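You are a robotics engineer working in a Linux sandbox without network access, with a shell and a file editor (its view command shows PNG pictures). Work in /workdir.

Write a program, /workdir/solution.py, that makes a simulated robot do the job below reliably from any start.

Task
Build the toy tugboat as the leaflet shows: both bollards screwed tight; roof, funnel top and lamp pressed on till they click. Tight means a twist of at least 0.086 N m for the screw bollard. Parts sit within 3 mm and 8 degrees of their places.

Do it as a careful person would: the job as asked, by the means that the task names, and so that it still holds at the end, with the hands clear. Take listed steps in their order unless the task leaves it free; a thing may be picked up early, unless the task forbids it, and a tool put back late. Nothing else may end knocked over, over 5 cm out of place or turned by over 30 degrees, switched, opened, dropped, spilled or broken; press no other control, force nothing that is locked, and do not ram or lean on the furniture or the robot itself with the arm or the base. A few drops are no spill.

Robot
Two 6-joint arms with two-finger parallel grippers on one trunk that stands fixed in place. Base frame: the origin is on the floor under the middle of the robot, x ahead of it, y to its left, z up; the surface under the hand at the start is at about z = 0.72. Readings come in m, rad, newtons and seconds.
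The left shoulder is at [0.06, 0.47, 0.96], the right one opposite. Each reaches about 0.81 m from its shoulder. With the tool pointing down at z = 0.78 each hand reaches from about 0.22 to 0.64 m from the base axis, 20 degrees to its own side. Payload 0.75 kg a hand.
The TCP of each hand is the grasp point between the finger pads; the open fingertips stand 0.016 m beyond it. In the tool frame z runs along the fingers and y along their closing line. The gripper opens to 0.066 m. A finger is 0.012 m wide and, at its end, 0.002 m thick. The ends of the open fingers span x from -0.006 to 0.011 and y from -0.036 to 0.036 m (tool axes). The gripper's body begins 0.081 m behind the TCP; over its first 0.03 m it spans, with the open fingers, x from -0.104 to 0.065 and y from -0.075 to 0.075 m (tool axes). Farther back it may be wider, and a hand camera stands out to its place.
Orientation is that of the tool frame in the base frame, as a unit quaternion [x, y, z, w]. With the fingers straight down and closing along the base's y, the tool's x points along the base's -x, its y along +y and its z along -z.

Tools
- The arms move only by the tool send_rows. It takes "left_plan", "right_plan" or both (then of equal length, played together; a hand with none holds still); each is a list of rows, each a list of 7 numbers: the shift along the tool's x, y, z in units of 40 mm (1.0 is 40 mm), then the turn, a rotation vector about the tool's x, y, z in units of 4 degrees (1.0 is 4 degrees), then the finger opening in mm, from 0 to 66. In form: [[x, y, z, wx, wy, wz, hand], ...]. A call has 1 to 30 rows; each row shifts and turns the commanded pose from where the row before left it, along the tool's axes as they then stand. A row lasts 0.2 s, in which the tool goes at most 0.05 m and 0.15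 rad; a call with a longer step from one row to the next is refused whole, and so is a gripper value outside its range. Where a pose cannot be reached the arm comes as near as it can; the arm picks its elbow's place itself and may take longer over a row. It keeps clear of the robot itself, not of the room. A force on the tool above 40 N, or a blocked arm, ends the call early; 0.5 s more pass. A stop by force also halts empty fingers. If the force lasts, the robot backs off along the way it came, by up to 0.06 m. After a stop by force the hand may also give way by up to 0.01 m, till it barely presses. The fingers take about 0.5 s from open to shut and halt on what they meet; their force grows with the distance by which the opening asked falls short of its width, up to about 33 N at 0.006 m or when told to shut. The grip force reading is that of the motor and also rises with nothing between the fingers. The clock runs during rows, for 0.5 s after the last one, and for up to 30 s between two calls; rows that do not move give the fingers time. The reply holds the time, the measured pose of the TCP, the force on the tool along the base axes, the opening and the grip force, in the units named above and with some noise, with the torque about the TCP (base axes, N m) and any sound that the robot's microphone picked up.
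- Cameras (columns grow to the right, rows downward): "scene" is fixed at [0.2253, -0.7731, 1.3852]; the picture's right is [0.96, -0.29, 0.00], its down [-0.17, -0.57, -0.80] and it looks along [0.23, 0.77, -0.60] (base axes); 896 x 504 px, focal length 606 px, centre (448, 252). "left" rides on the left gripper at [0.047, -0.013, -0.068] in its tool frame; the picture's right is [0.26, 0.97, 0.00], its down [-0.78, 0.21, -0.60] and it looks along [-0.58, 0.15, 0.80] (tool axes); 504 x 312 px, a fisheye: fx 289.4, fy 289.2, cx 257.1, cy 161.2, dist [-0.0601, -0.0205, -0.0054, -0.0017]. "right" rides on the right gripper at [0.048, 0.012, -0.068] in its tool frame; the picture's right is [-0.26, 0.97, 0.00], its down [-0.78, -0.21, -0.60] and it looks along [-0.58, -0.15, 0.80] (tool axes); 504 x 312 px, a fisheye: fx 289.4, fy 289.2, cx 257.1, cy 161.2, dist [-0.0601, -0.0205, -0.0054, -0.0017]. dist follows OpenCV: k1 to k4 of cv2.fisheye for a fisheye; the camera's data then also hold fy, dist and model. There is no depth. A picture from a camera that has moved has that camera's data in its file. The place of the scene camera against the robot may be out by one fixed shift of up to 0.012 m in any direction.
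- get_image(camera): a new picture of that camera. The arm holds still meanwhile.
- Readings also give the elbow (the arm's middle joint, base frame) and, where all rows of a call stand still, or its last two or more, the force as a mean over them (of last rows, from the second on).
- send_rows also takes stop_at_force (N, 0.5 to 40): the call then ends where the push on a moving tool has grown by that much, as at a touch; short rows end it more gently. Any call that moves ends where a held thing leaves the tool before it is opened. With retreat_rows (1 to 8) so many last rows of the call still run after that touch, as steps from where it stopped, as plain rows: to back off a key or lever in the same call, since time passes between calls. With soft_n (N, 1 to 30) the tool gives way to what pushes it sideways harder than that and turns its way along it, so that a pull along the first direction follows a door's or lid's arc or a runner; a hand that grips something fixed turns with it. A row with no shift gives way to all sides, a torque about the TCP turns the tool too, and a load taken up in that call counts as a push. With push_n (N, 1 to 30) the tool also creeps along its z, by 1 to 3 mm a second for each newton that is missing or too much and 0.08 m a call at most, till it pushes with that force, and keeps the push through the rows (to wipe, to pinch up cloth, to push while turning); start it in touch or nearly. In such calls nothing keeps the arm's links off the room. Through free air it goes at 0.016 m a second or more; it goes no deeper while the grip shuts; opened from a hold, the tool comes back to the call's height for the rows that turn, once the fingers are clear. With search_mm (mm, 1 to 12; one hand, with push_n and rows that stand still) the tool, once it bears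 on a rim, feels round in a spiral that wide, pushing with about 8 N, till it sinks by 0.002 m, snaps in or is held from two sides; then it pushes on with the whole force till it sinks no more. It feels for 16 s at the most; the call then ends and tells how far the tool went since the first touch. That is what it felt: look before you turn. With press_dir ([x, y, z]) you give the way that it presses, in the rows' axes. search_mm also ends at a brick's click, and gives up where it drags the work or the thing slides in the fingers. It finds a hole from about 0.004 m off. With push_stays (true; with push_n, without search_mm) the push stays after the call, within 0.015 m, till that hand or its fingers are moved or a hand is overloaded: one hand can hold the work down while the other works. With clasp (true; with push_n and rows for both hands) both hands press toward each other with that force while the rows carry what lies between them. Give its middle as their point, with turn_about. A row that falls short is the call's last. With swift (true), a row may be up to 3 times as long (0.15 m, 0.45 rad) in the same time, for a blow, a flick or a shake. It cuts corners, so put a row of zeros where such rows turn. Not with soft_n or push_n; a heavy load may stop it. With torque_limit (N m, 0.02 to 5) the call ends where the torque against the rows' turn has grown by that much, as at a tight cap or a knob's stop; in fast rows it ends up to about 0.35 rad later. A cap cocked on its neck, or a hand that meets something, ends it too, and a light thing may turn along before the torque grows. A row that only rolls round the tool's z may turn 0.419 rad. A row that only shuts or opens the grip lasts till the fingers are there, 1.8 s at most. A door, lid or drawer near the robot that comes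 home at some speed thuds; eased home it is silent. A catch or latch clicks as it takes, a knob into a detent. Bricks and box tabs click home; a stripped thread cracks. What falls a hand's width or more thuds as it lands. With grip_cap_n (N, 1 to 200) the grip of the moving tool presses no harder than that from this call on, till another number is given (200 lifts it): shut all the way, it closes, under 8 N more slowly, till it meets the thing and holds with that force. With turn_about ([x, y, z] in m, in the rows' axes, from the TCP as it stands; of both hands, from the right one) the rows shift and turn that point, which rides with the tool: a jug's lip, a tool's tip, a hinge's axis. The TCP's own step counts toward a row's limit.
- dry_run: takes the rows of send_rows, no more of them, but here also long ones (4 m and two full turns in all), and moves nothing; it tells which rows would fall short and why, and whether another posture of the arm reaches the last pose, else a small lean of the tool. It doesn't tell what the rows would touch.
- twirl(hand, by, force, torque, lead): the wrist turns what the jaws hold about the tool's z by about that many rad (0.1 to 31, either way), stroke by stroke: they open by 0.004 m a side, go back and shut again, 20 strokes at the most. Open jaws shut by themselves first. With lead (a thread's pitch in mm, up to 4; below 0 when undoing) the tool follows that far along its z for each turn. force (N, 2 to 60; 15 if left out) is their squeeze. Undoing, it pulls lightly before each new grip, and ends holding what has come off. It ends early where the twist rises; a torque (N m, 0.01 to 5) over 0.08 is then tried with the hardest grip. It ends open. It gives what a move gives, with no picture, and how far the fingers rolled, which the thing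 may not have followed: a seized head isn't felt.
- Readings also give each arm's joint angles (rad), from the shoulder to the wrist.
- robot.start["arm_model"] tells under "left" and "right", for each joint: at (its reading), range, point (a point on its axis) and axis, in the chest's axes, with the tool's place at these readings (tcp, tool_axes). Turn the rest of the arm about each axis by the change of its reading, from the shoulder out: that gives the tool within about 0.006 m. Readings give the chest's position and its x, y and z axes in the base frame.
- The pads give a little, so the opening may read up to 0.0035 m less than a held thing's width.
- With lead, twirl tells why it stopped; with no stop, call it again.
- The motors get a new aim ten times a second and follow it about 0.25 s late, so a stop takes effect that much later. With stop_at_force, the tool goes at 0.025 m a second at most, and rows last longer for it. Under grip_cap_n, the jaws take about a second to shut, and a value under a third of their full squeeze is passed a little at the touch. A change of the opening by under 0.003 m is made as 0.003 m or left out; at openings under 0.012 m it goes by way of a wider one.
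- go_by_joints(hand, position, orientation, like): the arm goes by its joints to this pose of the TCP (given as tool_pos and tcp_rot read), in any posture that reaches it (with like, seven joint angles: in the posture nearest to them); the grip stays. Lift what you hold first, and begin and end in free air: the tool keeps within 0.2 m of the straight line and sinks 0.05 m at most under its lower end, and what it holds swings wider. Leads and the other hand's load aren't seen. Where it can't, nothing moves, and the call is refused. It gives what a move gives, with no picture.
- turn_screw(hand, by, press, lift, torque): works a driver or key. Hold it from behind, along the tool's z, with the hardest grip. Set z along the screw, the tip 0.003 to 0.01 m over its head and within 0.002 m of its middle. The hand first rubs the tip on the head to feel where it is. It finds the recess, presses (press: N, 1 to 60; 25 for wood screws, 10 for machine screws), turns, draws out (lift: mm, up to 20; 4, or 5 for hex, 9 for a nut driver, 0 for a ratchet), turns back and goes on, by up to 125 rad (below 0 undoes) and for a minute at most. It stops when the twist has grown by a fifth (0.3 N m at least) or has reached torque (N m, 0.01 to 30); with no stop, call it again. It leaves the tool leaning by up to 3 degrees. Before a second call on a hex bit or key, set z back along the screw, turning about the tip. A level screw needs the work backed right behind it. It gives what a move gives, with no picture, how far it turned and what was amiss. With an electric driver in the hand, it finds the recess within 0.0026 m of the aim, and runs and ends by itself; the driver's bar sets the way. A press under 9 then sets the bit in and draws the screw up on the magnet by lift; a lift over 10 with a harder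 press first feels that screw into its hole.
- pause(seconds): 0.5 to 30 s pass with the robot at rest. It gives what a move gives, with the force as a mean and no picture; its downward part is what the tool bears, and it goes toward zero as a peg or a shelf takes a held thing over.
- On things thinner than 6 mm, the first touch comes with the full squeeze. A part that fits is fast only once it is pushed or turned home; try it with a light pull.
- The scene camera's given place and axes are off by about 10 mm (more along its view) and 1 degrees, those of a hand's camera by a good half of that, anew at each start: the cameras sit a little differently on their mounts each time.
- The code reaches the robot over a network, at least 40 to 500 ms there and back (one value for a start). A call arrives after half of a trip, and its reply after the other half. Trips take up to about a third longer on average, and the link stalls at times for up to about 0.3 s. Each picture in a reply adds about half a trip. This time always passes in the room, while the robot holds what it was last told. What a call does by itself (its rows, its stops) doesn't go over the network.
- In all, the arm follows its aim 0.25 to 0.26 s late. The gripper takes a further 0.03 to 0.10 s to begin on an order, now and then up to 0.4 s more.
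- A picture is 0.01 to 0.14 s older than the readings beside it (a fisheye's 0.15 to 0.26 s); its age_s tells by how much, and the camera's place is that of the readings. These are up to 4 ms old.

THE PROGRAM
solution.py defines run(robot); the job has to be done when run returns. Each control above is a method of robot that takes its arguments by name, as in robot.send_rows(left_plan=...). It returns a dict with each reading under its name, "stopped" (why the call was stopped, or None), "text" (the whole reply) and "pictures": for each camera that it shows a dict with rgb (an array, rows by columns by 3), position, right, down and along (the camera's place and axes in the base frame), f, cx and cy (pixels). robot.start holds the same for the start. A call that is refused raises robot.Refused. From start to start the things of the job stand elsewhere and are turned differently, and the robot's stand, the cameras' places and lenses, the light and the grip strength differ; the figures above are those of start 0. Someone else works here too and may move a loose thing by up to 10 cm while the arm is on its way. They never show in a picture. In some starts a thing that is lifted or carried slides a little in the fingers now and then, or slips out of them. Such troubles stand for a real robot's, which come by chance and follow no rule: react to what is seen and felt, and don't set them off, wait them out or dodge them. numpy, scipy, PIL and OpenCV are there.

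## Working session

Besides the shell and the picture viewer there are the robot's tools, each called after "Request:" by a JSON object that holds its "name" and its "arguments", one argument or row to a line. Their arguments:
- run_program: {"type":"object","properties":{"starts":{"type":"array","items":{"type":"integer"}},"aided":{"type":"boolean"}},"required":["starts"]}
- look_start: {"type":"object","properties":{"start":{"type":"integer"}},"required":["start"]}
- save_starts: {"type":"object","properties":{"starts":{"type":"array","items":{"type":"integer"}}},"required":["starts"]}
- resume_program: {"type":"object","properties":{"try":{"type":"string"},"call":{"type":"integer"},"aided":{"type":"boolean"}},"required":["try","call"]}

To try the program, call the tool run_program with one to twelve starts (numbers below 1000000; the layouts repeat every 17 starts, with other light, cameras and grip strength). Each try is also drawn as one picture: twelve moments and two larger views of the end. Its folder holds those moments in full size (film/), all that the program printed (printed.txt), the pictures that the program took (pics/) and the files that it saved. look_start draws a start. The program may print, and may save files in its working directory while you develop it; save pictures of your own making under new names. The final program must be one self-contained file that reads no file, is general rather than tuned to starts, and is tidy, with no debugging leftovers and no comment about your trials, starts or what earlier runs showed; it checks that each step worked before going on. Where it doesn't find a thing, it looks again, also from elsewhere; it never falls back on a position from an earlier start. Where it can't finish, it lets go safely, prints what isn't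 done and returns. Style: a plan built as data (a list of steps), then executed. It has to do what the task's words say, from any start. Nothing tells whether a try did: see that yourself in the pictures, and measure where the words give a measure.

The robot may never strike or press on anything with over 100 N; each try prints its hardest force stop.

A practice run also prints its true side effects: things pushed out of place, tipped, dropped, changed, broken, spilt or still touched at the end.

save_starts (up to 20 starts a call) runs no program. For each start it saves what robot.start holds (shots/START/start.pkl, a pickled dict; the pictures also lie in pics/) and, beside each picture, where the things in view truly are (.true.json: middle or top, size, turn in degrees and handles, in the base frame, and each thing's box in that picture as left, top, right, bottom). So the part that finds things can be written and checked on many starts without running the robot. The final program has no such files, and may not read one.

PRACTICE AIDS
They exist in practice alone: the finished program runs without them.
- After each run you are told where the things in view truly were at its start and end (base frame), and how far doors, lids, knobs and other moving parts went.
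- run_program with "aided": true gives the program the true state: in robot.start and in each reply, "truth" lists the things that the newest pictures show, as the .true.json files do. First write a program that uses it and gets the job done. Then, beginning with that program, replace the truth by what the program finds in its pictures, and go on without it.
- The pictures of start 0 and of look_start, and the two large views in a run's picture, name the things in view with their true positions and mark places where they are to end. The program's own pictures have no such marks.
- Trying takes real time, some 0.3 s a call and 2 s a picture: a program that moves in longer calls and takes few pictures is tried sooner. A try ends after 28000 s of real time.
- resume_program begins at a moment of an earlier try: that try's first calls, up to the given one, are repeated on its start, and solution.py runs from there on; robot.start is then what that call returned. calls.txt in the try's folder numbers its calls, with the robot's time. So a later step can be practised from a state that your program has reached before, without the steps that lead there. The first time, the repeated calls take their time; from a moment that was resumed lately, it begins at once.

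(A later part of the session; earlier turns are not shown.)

View /workdir/v/a.png

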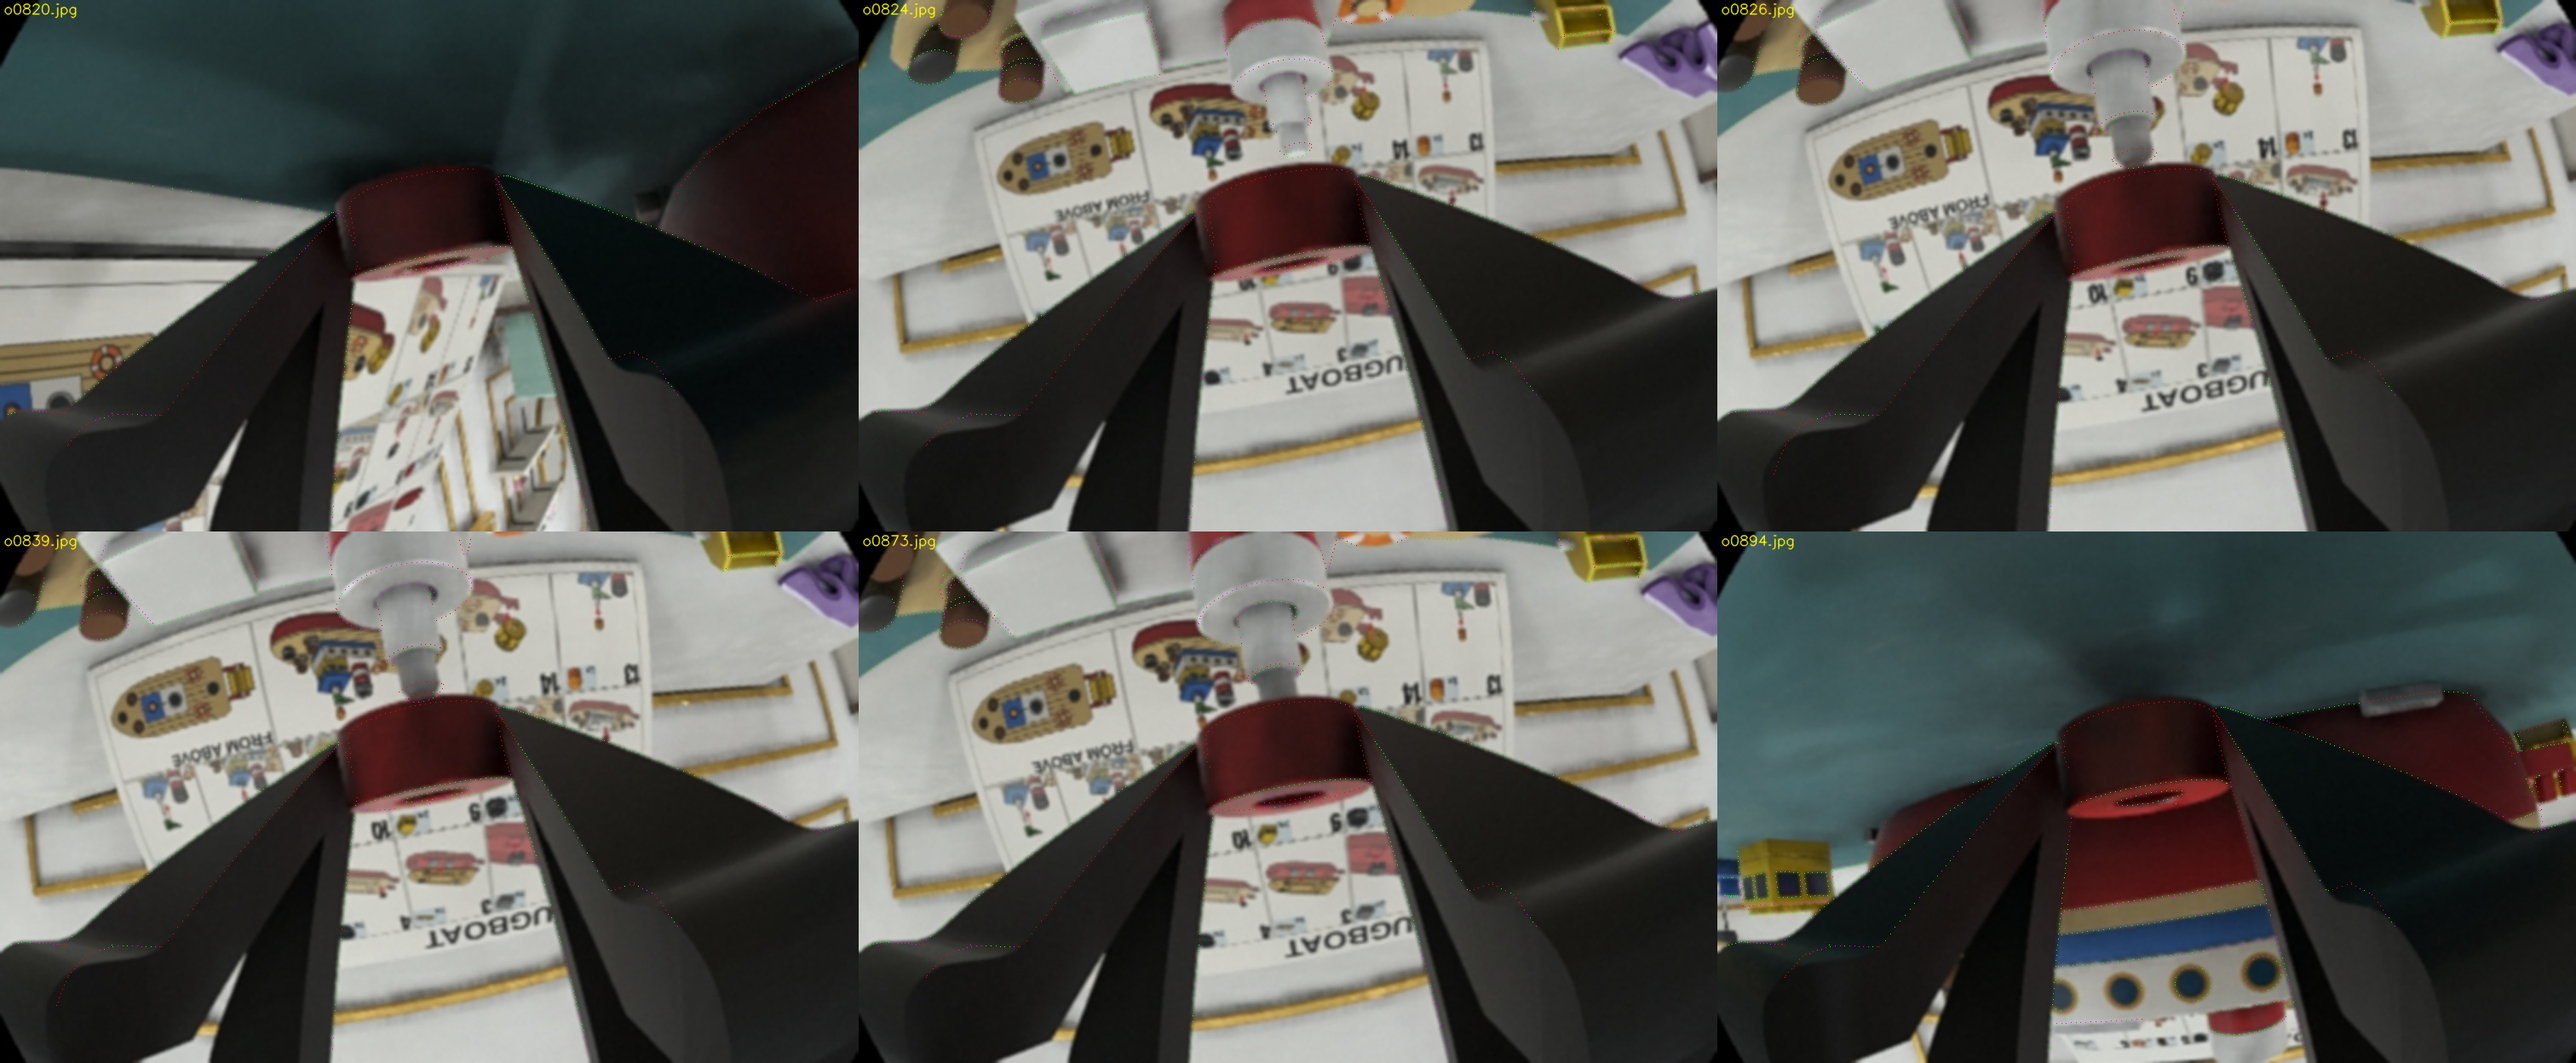

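```bash
cd /workdir && for r in runs/033*; do awk -v r=$(basename $r) '/ tilt /{w=$0; sub(/^ *[0-9]+ /,"",w); sub(/ toll.*/,"",w)} /in hand 3/{x=$6; sub(/\[/,"",x); if (x>2.5||x<-2.5) print r,$1,w,"FIRST",$5,$6,$7,$8,$9,$10,$11} /in hand 7/{p=$0} /slid\?/{ if ($3>0.17) print r,w,p,"gain",$3,$4}' $r/log.txt; done | tr -s ' ' | cut -c1-170; grep -h "in hand 3" runs/033*/log.txt | awk '{x=$6; sub(/\[/,"",x); s+=x*x; n++; a[int(x<0?-x:x)]++} END{print n, sqrt(s/n); for(k=0;k<12;k++) printf "%d:%d ",k,a[k]}'
```

```text
033_start35 86 ballast weight left tilt 10.00 FIRST 0.73 [-0.4 -0.0 -0.1 0.1 -0.5 -0.2]
033_start35 ballast weight left tilt -30.00 113 in hand 7 0.77 [0.5 -0.1 3.4 0.0 1.6 0.2] gain 0.27 2.79
033_start35 ballast weight left tilt -30.00 115 in hand 7 0.79 [0.7 -0.2 3.4 0.0 2.5 0.3] gain 0.29 3.14
033_start35 ballast weight left tilt -30.00 121 in hand 7 0.90 [0.6 0.0 3.7 0.1 2.1 0.2] gain 0.44 2.87
033_start35 137 deck left tilt 20.00 FIRST 0.76 [-0.4 -0.0 -0.4 -0.1 -0.2 -0.1]
033_start35 bollard left tilt -0.00 170 in hand 7 0.66 [0.5 0.0 1.9 0.0 0.7 0.0] gain 0.20 0.77
033_start35 427 barrel left tilt 35.00 FIRST 0.47 [-1.5 0.3 -0.0 -0.1 -0.0 -0.0]
033_start35 453 barrel left tilt 25.00 FIRST 0.52 [-1.0 0.3 -0.2 -0.1 -0.0 -0.0]
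033_start35 478 life ring left tilt 10.00 FIRST 0.72 [-0.5 0.0 -0.1 -0.0 -0.0 -0.0]
033_start35 511 life ring left tilt -5.00 FIRST 0.75 [-1.1 0.1 -0.1 0.0 -0.1 0.0]
033_start35 569 cabin left tilt 25.00 FIRST 0.65 [-0.2 0.0 -0.3 0.0 -0.3 0.1]
033_start35 595 red funnel ring right tilt 30.00 FIRST 0.81 [-1.5 -0.2 -0.0 -0.2 -0.3 0.0]
033_start35 634 white funnel ring left tilt 20.00 FIRST 0.71 [-0.5 -0.1 0.1 -0.1 0.4 0.0]
033_start35 669 red funnel ring right tilt 30.00 FIRST 0.80 [-0.8 -0.2 0.0 0.0 -0.0 0.0]
033_start35 726 wheelhouse right tilt -25.00 FIRST 0.62 [-0.7 -0.2 -0.1 0.0 0.1 -0.2]
033_start35 784 mast right tilt 25.00 FIRST 0.29 [-1.0 -0.2 -0.1 -0.2 0.0 0.0]
033_start35 809 pennant right tilt 15.00 FIRST 0.70 [-0.0 -0.0 0.0 0.1 -0.0 -0.4]
033_start35 868 lamp right tilt 25.00 FIRST 0.29 [-2.3 -0.2 -0.0 -0.0 0.0 -0.0]
033_start35 984 lamp left tilt 30.00 FIRST 0.32 [-2.3 0.4 -0.0 -0.0 0.0 0.0]
033_start35 1029 paddle wheel left tilt 5.00 FIRST 0.71 [-0.7 0.1 0.1 0.3 0.0 -0.1]
033_start36 119 ballast weight left tilt 5.00 FIRST 0.80 [-0.3 0.0 0.0 0.6 -0.3 0.2]
033_start36 205 bollard left tilt -10.00 FIRST 0.72 [-0.2 0.1 -0.0 -0.1 -0.1 -0.0]
033_start36 320 bollard left tilt -20.00 FIRST 0.57 [-0.3 0.1 -0.1 -0.1 -0.1 -0.0]
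033_start36 445 barrel left tilt 15.00 FIRST 0.54 [-0.7 0.3 -0.0 -0.1 -0.1 -0.0]
033_start36 498 life ring left tilt -0.60 FIRST 0.66 [-0.1 -0.1 0.3 -0.3 0.1 0.0]
033_start36 life ring left tilt -0.60 504 in hand 7 0.55 [-1.6 0.5 1.7 -0.4 -0.2 0.0] gain 0.21 1.27
033_start36 526 life ring left tilt -15.00 FIRST 0.64 [-0.7 0.1 -0.1 -0.0 -0.1 0.0]
033_start36 559 cabin right tilt 30.00 FIRST 0.63 [-1.1 -0.0 -0.3 0.2 -0.4 0.0]
033_start36 584 red funnel ring right tilt 35.00 FIRST 0.70 [-2.1 -0.1 0.2 -0.1 0.2 0.0]
033_start36 618 white funnel ring right tilt 35.00 FIRST 0.64 [-1.9 -0.1 -0.0 -0.1 0.0 0.0]
033_start36 714 wheelhouse right tilt 35.00 FIRST 0.60 [-1.6 -0.0 0.1 -0.3 -0.3 -0.3]
033_start36 738 roof right tilt 30.00 FIRST 0.71 [-0.8 -0.1 0.1 -0.8 -0.2 0.1]
033_start36 771 mast left tilt 25.00 FIRST 0.25 [-1.8 0.7 -0.2 -0.2 0.3 0.0]
033_start36 802 pennant right tilt -40.00 FIRST 0.50 [2.8 -0.2 0.0 -0.0 -0.1 10.5]
033_start36 1070 paddle wheel left tilt -5.00 FIRST 0.66 [-0.2 0.1 -0.2 -0.0 0.0 -0.2]
033_start37 87 ballast weight left tilt 10.00 FIRST 0.80 [-0.1 -0.1 0.2 0.7 -0.2 0.1]
033_start37 140 deck left tilt 20.00 FIRST 0.79 [-0.6 -0.1 -0.6 0.0 -0.2 0.0]
033_start37 289 bollard left tilt 40.00 FIRST 0.78 [-1.1 -0.0 0.0 0.1 -0.2 0.0]
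033_start37 551 barrel left tilt 25.00 FIRST 0.56 [-2.4 0.1 -0.1 -0.4 -0.2 0.0]
033_start37 578 life ring left tilt 10.00 FIRST 0.72 [-0.3 0.1 -0.3 -0.0 -0.1 0.0]
033_start37 642 cabin right tilt -35.00 FIRST 0.55 [-0.2 0.1 -0.1 0.5 -0.3 -0.1]
033_start37 903 paddle wheel left tilt 0.00 FIRST 0.60 [-0.2 0.1 -0.0 0.1 0.0 -0.4]
033_start38 86 ballast weight left tilt 20.00 FIRST 0.68 [-0.4 0.3 -0.1 0.1 -0.7 0.4]
033_start38 ballast weight left tilt -40.00 116 in hand 7 0.72 [2.4 0.1 4.1 0.0 4.0 -0.2] gain 0.36 3.60
033_start38 ballast weight left tilt -40.00 118 in hand 7 0.68 [1.8 0.2 4.3 0.1 3.8 0.0] gain 0.33 3.22
033_start38 ballast weight left tilt -40.00 124 in hand 7 0.82 [1.2 0.2 3.0 0.1 0.5 -0.0] gain 0.32 1.50
033_start38 185 bollard left tilt 10.00 FIRST 0.67 [-0.0 0.2 -0.1 -0.2 -0.1 -0.0]
033_start38 527 barrel left tilt 45.00 FIRST 0.37 [-1.7 0.5 -0.2 -0.2 0.0 0.0]
033_start38 555 barrel left tilt 35.00 FIRST 0.41 [-0.8 0.2 -0.2 -0.1 -0.0 -0.0]
033_start38 610 life ring left tilt 20.00 FIRST 0.63 [-0.2 0.4 -0.2 0.1 -0.2 0.0]
033_start38 668 cabin right tilt 40.00 FIRST 0.50 [-0.7 0.1 -0.2 -0.2 -0.2 0.4]
033_start38 694 red funnel ring right tilt 40.00 FIRST 0.84 [-2.3 -0.3 -0.2 0.3 -0.4 0.0]
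033_start38 806 funnel top left tilt 30.00 FIRST 0.71 [-1.5 0.2 0.0 0.3 0.1 0.0]
033_start38 839 wheelhouse right tilt 45.00 FIRST 0.50 [-1.4 -0.2 -0.9 1.1 1.0 -0.3]
033_start38 862 roof right tilt 45.00 FIRST 0.58 [-1.2 -0.1 -0.3 -0.6 0.1 -0.3]
033_start38 955 lamp right tilt -20.00 FIRST 0.35 [-0.1 0.1 0.0 -0.0 -0.1 0.1]
033_start39 117 ballast weight left tilt 35.00 FIRST 0.54 [-1.5 0.2 0.1 -0.2 0.1 0.0]
033_start39 227 bollard left tilt 15.00 FIRST 0.26 [-0.7 0.2 0.0 0.1 0.1 0.0]
033_start39 393 bollard left tilt 0.00 FIRST 0.62 [-1.1 0.0 -0.1 -0.0 -0.1 0.0]
033_start39 416 bollard right tilt 0.00 FIRST 0.57 [-1.3 -0.1 -0.1 -0.2 -0.1 -0.0]
033_start39 550 barrel right tilt 0.00 FIRST 0.57 [-0.5 -0.3 -0.0 -0.0 0.0 0.0]
033_start39 579 barrel right tilt 20.00 FIRST 0.63 [-0.7 -0.3 -0.1 0.2 0.0 0.0]
033_start39 605 life ring right tilt 20.00 FIRST 0.62 [-2.4 -0.5 -0.2 0.1 -0.4 0.0]
033_start39 633 life ring left tilt 15.00 FIRST 0.65 [-0.5 0.2 -0.4 -0.6 -0.2 0.0]
033_start39 668 cabin right tilt 0.00 FIRST 0.59 [-0.8 -0.5 -0.5 1.6 0.0 0.0]
033_start39 731 white funnel ring right tilt -10.00 FIRST 0.80 [-0.3 -0.2 -0.3 0.3 -0.4 0.0]
033_start39 787 funnel top right tilt -10.00 FIRST 0.75 [-1.2 -0.4 -0.1 0.1 -0.1 0.0]
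033_start39 816 wheelhouse right tilt 0.00 FIRST 0.58 [-0.1 -0.0 -0.3 0.7 0.1 0.3]
033_start39 843 roof right tilt -10.00 FIRST 0.48 [-0.0 -0.4 -0.3 0.2 -0.5 -0.2]
033_start39 947 lamp right tilt -35.00 FIRST 0.54 [-0.4 -0.1 -0.0 0.0 -0.0 0.2]
033_start39 1007 paddle wheel left tilt 5.00 FIRST 0.73 [-0.3 0.1 0.4 0.1 -0.1 0.1]
033_start40 141 red funnel ring left tilt 20.00 FIRST 0.67 [-0.9 -0.0 0.0 -0.1 -0.1 0.0]
033_start40 277 ballast weight left tilt 0.00 FIRST 0.72 [-0.3 0.2 -0.1 0.3 -0.4 0.1]
033_start40 344 deck left tilt 10.13 FIRST 0.83 [-0.4 -0.1 0.3 0.2 0.0 0.2]
033_start40 372 bollard left tilt -0.00 FIRST 0.72 [-1.7 0.1 -0.3 0.1 -0.2 -0.0]
033_start40 489 bollard left tilt 25.00 FIRST 0.61 [-0.5 0.1 -0.1 0.4 0.0 -0.0]
033_start40 746 barrel left tilt 25.00 FIRST 0.54 [-1.2 0.2 -0.1 -0.2 -0.1 0.0]
033_start40 772 barrel left tilt 15.00 FIRST 0.63 [-0.3 0.1 -0.2 -0.7 -0.1 -0.0]
033_start40 799 life ring left tilt -10.00 FIRST 0.74 [-0.1 0.1 -0.3 -0.1 -0.2 0.0]
033_start40 827 life ring left tilt -10.00 FIRST 0.77 [-0.3 0.1 -0.2 -0.1 -0.2 0.0]
033_start40 858 cabin right tilt -15.00 FIRST 0.86 [-0.4 -0.1 -0.2 0.1 -0.1 -0.0]
033_start40 881 cabin left tilt -10.00 FIRST 0.78 [-0.1 0.0 -0.5 -0.2 0.1 -0.1]
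033_start40 910 red funnel ring left tilt 15.00 FIRST 0.80 [-0.9 0.1 -0.2 -0.4 -0.8 0.0]
033_start40 947 white funnel ring right tilt 45.00 FIRST 0.85 [-1.0 -0.3 -0.4 0.1 0.0 -0.0]
033_start40 980 red funnel ring right tilt 45.00 FIRST 0.83 [-2.0 -0.2 0.0 0.2 -0.1 0.0]
033_start40 1043 wheelhouse right tilt -45.00 FIRST 0.66 [-0.8 -0.0 -0.2 0.4 0.2 -0.4]
033_start40 1070 roof right tilt -40.00 FIRST 0.67 [-0.3 -0.0 -0.2 0.9 0.0 -0.5]
033_start40 1100 mast left tilt 25.00 FIRST 0.39 [-1.1 0.0 0.0 0.7 -0.1 -0.0]
033_start40 1125 pennant left tilt 25.00 FIRST 0.51 [-1.3 0.1 -0.0 0.2 -0.0 1.9]
033_start40 1256 paddle wheel left tilt 5.00 FIRST 0.63 [-0.3 0.1 -0.1 0.1 0.1 -0.0]
033_start43 ballast weight left tilt 10.00 100 in hand 7 0.64 [-0.4 -0.1 3.5 -0.1 -1.2 -0.2] gain 0.54 4.92
033_start43 121 ballast weight left tilt -30.00 FIRST 0.75 [-0.3 0.1 0.0 0.2 0.0 0.3]
033_start43 296 bollard left tilt -40.00 FIRST 0.53 [-0.0 0.2 -0.0 0.0 0.0 -0.0]
033_start43 508 barrel left tilt 35.00 FIRST 0.43 [-1.9 0.1 -0.0 0.0 0.0 0.0]
033_start43 535 barrel left tilt 25.00 FIRST 0.51 [-2.2 0.1 -0.0 -0.2 -0.0 0.0]
033_start43 590 life ring left tilt -5.00 FIRST 0.60 [-0.4 0.2 -0.2 -0.2 -0.2 -0.0]
033_start43 624 cabin right tilt 35.00 FIRST 0.54 [-1.4 0.0 -0.3 0.5 -0.5 0.1]
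033_start43 701 white funnel ring right tilt 35.00 FIRST 0.69 [-2.3 -0.4 -0.1 -0.1 -0.1 0.0]
033_start43 768 funnel top left tilt 25.00 FIRST 0.60 [-0.6 0.3 0.2 -0.0 0.4 0.0]
033_start43 802 wheelhouse right tilt 30.00 FIRST 0.61 [-1.3 -0.1 -0.7 -0.4 -0.4 0.1]
033_start43 826 roof right tilt 30.00 FIRST 0.60 [-1.3 -0.1 -0.2 -0.5 -0.5 0.2]
033_start43 925 lamp right tilt 30.00 FIRST 0.27 [-1.5 -0.0 0.0 0.0 0.1 0.1]
033_start46 242 ballast weight left tilt 40.00 FIRST 0.48 [-0.0 0.1 0.1 -0.1 -0.1 -0.1]
033_start46 266 ballast weight left tilt 10.00 FIRST 0.71 [-0.8 0.1 -0.1 0.3 -0.6 0.1]
033_start46 290 ballast weight right tilt 35.00 FIRST 0.68 [-1.6 -0.5 -0.4 0.1 -1.0 -0.1]
033_start46 314 deck right tilt 40.00 FIRST 0.56 [-0.7 -0.0 -1.1 0.1 -0.4 -0.0]
033_start46 347 deck right tilt -39.65 FIRST 0.70 [-1.0 -0.2 -0.1 0.7 0.3 -0.7]
033_start46 385 bollard left tilt 20.00 FIRST 0.75 [-0.5 0.1 -0.3 0.1 -0.0 -0.0]
033_start46 660 bollard left tilt -0.00 FIRST 0.69 [-1.6 0.1 -0.1 0.1 -0.2 0.0]
033_start46 685 bollard right tilt 10.00 FIRST 0.65 [-0.3 -0.1 -0.3 0.0 -0.3 0.0]
033_start46 900 barrel right tilt 20.00 FIRST 0.60 [-0.7 -0.2 -0.0 0.1 -0.1 0.0]
033_start46 929 barrel left tilt 50.00 FIRST 0.36 [-0.1 -0.1 -0.8 0.4 0.1 -0.0]
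033_start46 958 life ring left tilt 30.00 FIRST 0.64 [-0.7 0.3 -0.1 0.0 0.0 -0.0]
033_start46 987 life ring left tilt 15.00 FIRST 0.66 [-0.9 0.4 -0.3 -0.7 -0.4 0.0]
033_start49 144 red funnel ring left tilt -10.00 FIRST 0.32 [-0.3 -0.2 -0.0 -0.0 -0.0 -0.0]
033_start49 165 ballast weight left tilt 10.00 FIRST 0.55 [-0.5 0.1 0.0 0.1 -0.2 0.4]
033_start49 218 ballast weight left tilt 0.00 FIRST 0.65 [-0.6 -0.0 0.1 0.1 -0.3 0.3]
033_start49 267 deck right tilt 10.00 FIRST 0.89 [-0.8 0.1 -0.5 0.3 -0.0 -0.2]
033_start49 298 deck right tilt 6.07 FIRST 0.88 [-0.3 0.1 -0.2 0.2 0.1 -0.3]
033_start49 329 bollard left tilt -5.00 FIRST 0.66 [-0.6 0.1 -0.0 -0.1 -0.0 0.0]
033_start49 448 bollard left tilt 40.00 FIRST 0.72 [-0.7 0.2 -0.1 0.2 -0.0 0.0]
033_start49 592 barrel left tilt 25.00 FIRST 0.39 [-2.0 0.1 -0.1 -0.3 0.1 -0.0]
033_start49 618 life ring left tilt -10.00 FIRST 0.63 [-0.1 0.1 -0.2 -0.1 -0.0 -0.0]
033_start49 710 red funnel ring left tilt 15.00 FIRST 0.71 [-2.1 0.0 0.2 0.1 -0.0 0.0]
033_start49 748 white funnel ring right tilt 15.00 FIRST 0.66 [-0.7 0.1 0.1 0.3 0.3 0.0]
033_start49 808 funnel top right tilt 15.00 FIRST 0.73 [-0.6 -0.1 0.2 -0.3 0.2 0.0]
033_start49 924 pennant right tilt 15.00 FIRST 0.60 [-1.9 -0.3 0.0 -0.0 0.1 0.3]
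033_start49 1037 paddle wheel left tilt 5.00 FIRST 0.66 [-0.8 -0.0 0.6 0.1 -0.1 0.4]
033_start50 138 ballast weight left tilt 10.00 FIRST 0.69 [-1.4 0.1 -0.0 0.1 -0.4 0.3]
033_start50 ballast weight left tilt 10.00 142 in hand 7 0.68 [-0.4 0.1 3.6 -0.0 1.3 -0.1] gain 0.50 6.62
033_start50 163 ballast weight left tilt 30.00 FIRST 0.53 [-0.7 0.3 -0.0 -0.3 -0.3 0.0]
033_start50 189 deck left tilt 20.00 FIRST 0.78 [-0.4 -0.1 -0.5 -0.0 -0.1 0.2]
033_start50 217 bollard left tilt -0.00 FIRST 0.69 [-1.3 0.0 -0.1 -0.3 -0.2 0.0]
033_start50 340 bollard left tilt 40.00 FIRST 0.77 [-1.4 0.2 -0.3 -0.3 0.1 0.0]
033_start50 367 bollard right tilt 50.00 FIRST 0.50 [-1.5 0.1 0.2 0.3 -0.2 0.0]
033_start50 389 bollard right tilt 40.00 FIRST 0.76 [-0.2 -0.1 -0.4 0.0 0.2 0.1]
033_start50 614 barrel left tilt 35.00 FIRST 0.43 [-1.0 0.0 -0.4 -0.2 -0.1 0.0]
033_start50 640 barrel left tilt 25.00 FIRST 0.50 [-1.0 0.1 -0.0 -0.2 -0.2 -0.0]
033_start50 665 life ring left tilt 10.00 FIRST 0.53 [-1.2 0.3 -0.3 -0.4 -0.3 0.0]
033_start50 696 life ring left tilt -10.00 FIRST 0.69 [-0.4 0.1 -0.3 -0.1 -0.2 0.0]
033_start50 725 cabin right tilt 35.00 FIRST 0.40 [-1.1 -0.0 -0.3 -0.1 -0.2 -0.2]
033_start50 751 red funnel ring right tilt 35.00 FIRST 0.59 [-2.2 -0.4 -0.1 -0.3 0.2 0.0]
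033_start50 790 white funnel ring right tilt 35.00 FIRST 0.66 [-1.0 -0.0 -0.4 0.3 -0.9 -0.0]
033_start50 white funnel ring right tilt 35.00 796 in hand 7 0.53 [-0.3 -0.1 0.3 -0.1 2.7 -0.0] gain 0.18 1.27
033_start50 820 red funnel ring right tilt 50.00 FIRST 0.42 [-10.2 -0.1 -0.6 0.4 -0.0 -0.0]
033_start50 red funnel ring right tilt 50.00 873 in hand 7 0.84 [5.3 0.1 -0.8 -0.3 -3.2 -0.0] gain 0.54 2.66
033_start50 red funnel ring right tilt 50.00 882 in hand 7 0.77 [5.3 0.2 -0.6 0.5 -2.5 0.1] gain 0.42 2.65
033_start50 red funnel ring right tilt 50.00 886 in hand 7 0.77 [4.9 0.2 -0.5 0.6 -2.2 0.1] gain 0.44 2.30
033_start50 red funnel ring right tilt 50.00 892 in hand 7 0.81 [5.0 0.3 -0.9 0.6 -2.4 -0.0] gain 0.42 2.17
033_start50 913 red funnel ring left tilt 15.00 FIRST 0.78 [-0.6 -0.2 -0.0 -0.3 -0.3 -0.0]
033_start50 942 funnel top left tilt 25.00 FIRST 0.55 [-2.2 0.2 0.1 0.5 0.2 -0.0]
033_start50 973 wheelhouse right tilt 30.00 FIRST 0.63 [-0.6 -0.1 -0.6 0.2 -0.5 -0.1]
033_start50 996 roof right tilt 30.00 FIRST 0.58 [-0.8 -0.0 -0.3 -0.2 -0.1 0.1]
033_start50 1053 pennant right tilt -35.00 FIRST 0.68 [-0.1 -0.6 -0.1 -0.4 0.0 0.3]
033_start50 1128 paddle wheel left tilt 5.00 FIRST 0.69 [-0.0 0.1 -0.0 -0.0 -0.0 0.1]
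206 1.4817
0:124 1:54 2:18 3:8 4:1 5:0 6:0 7:0 8:0 9:0 10:1 11:0 
```

```bash
cd /workdir && for x in "033_start37 400 490" "033_start43 400 470" "033_start46 500 615"; do set -- $x; echo $1; awk -v a=$2 -v b=$3 '$1>a && $1<=b' runs/$1/log.txt | grep "stroke\|screw\|!!" | cut -c1-130 | tail -16; done; grep -h "  screw" runs/033*/log.txt | awk '{printf "%s/%s/%s ",$3,$4,$5}'
```

```text
033_start37
 404     stroke 21 to go 1.93 False -0.02 [0.2 -0.2] 24.30 [-3.6 -5.9 0.3]  None
 410     stroke 21 to go -0.80 False 0.08 [1.1 -0.5] 24.70 [-3.5 -4.6 1.0]  None
 418     stroke 19 to go -3.27 True -0.17 [1.1 -0.8] 24.30 [1.8 2.3 4.4]  None
 426     stroke 3 to go -3.66 False 0.05 [0.3 0.5] 24.70 [5.2 3.3 -1.5] TEST None
 433     stroke 0 to go -3.66 True -0.17 [1.4 0.9] 24.70 [-4.7 -2.2 -2.0]  None
 439     stroke 3 to go -4.05 False 0.09 [0.3 -0.2] 24.70 [5.2 3.6 -1.1] TEST None
 445     stroke 0 to go -4.05 True -0.12 [1.8 0.0] 24.70 [-5.3 -3.8 -1.7]  None
 451     stroke 3 to go -4.44 False 0.10 [1.5 -0.2] 24.70 [2.9 2.7 -1.6] TEST None
 459     stroke 0 to go -4.44 True -0.21 [2.2 0.3] 24.30 [-4.4 -3.8 0.4]  None
 465     stroke 3 to go -4.83 False 0.13 [1.3 0.0] 24.70 [4.4 3.0 0.0] TEST None
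 473     stroke 1 to go -4.96 True -0.15 [1.2 0.4] 24.30 [-4.8 -2.6 -1.0]  None
 479     stroke 3 to go -5.35 False 0.14 [0.5 -0.0] 24.70 [5.7 3.3 -1.4] TEST None
 483 !! setback fore bollard the bollard did not come tight
033_start43
 408     stroke 10 to go 5.66 True -0.10 [1.4 0.7] 24.40 [-0.6 -0.6 0.3]  None
 414     stroke 3 to go 5.27 False 0.05 [0.6 0.0] 24.20 [3.9 3.6 -1.1] TEST None
 420     stroke 11 to go 3.84 True -0.07 [1.4 0.2] 24.40 [-1.4 -1.8 4.4]  None
 427     stroke 3 to go 3.45 False -0.00 [0.2 0.2] 24.40 [5.5 3.0 -1.4] TEST None
 433     stroke 22 to go 0.59 False 0.01 [1.6 0.5] 24.20 [-5.4 -5.2 2.6]  None
 439     stroke 10 to go -0.71 True -0.13 [1.3 -0.0] 24.60 [-0.8 -0.7 0.6]  None
 445     stroke 3 to go -1.10 False 0.04 [0.5 0.0] 24.20 [5.5 2.4 -1.5] TEST None
 452     stroke 4 to go -1.62 True -0.01 [2.1 0.3] 24.40 [-4.3 -2.8 -1.3]  None
 459     stroke 3 to go -2.01 False 0.06 [0.1 -0.0] 24.40 [6.0 3.5 -1.7] TEST None
 463 !! setback fore bollard the bollard did not come tight
033_start46
 519     stroke 14 to go 0.83 False -0.05 [4.6 0.4] 24.20 [-5.2 2.4 1.0]  None
 525     stroke 14 to go -0.99 False -0.02 [5.6 -0.3] 24.40 [-4.6 2.0 0.1]  None
 531     stroke 14 to go -2.81 False 0.09 [5.5 -0.1] 24.40 [-5.2 1.9 1.5]  None
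 538     stroke 2 to go -3.07 True -0.15 [2.0 0.4] 24.40 [-2.6 2.2 -1.6]  None
 544     stroke 3 to go -3.46 False 0.13 [0.8 0.0] 24.40 [4.0 -4.5 -1.5] TEST None
 550     stroke 3 to go -3.85 False 0.17 [1.5 0.5] 24.00 [4.7 -4.0 -1.9] TEST None
 557     stroke 3 to go -4.24 False 0.13 [1.0 0.4] 24.20 [4.0 -3.4 -1.1] TEST None
 565     stroke 0 to go -4.24 True -0.13 [1.0 0.8] 24.40 [-3.3 3.3 -1.2]  None
 571     stroke 3 to go -4.63 False 0.08 [0.8 0.5] 24.20 [4.1 -4.2 -2.0] TEST None
 578     stroke 0 to go -4.63 True -0.20 [1.9 0.2] 24.00 [-4.8 3.7 -0.8]  None
 584     stroke 3 to go -5.02 False 0.12 [0.9 0.4] 24.40 [4.7 -4.6 -2.0] TEST None
 590     stroke 0 to go -5.02 True -0.17 [0.5 0.2] 24.20 [-3.3 3.9 -1.2]  None
 596     stroke 3 to go -5.41 False 0.12 [0.8 0.5] 24.40 [4.4 -4.9 -3.1] TEST None
 602     stroke 0 to go -5.41 True -0.12 [0.6 0.5] 24.00 [-3.2 3.6 -1.0]  None
 608     stroke 3 to go -5.80 False 0.08 [0.5 0.3] 24.40 [4.8 -4.2 -2.2] TEST None
 612 !! setback aft bollard the bollard did not come tight
left/25/0.00 right/25/5.00 left/25/5.00 right/25/5.00 left/25/5.00 right/22/20.00 right/18/10.00 left/21/20.00 right/17/25.00 right/21/25.00 right/25/0.00 left/25/0.00 right/17/25.00 right/14/20.00 left/25/0.00 right/23/15.00 right/20/10.00 left/15/25.00 left/13/25.00 right/19/20.00 left/25/0.00 right/25/0.00 left/25/5.00 right/23/15.00 right/23/5.00 
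```

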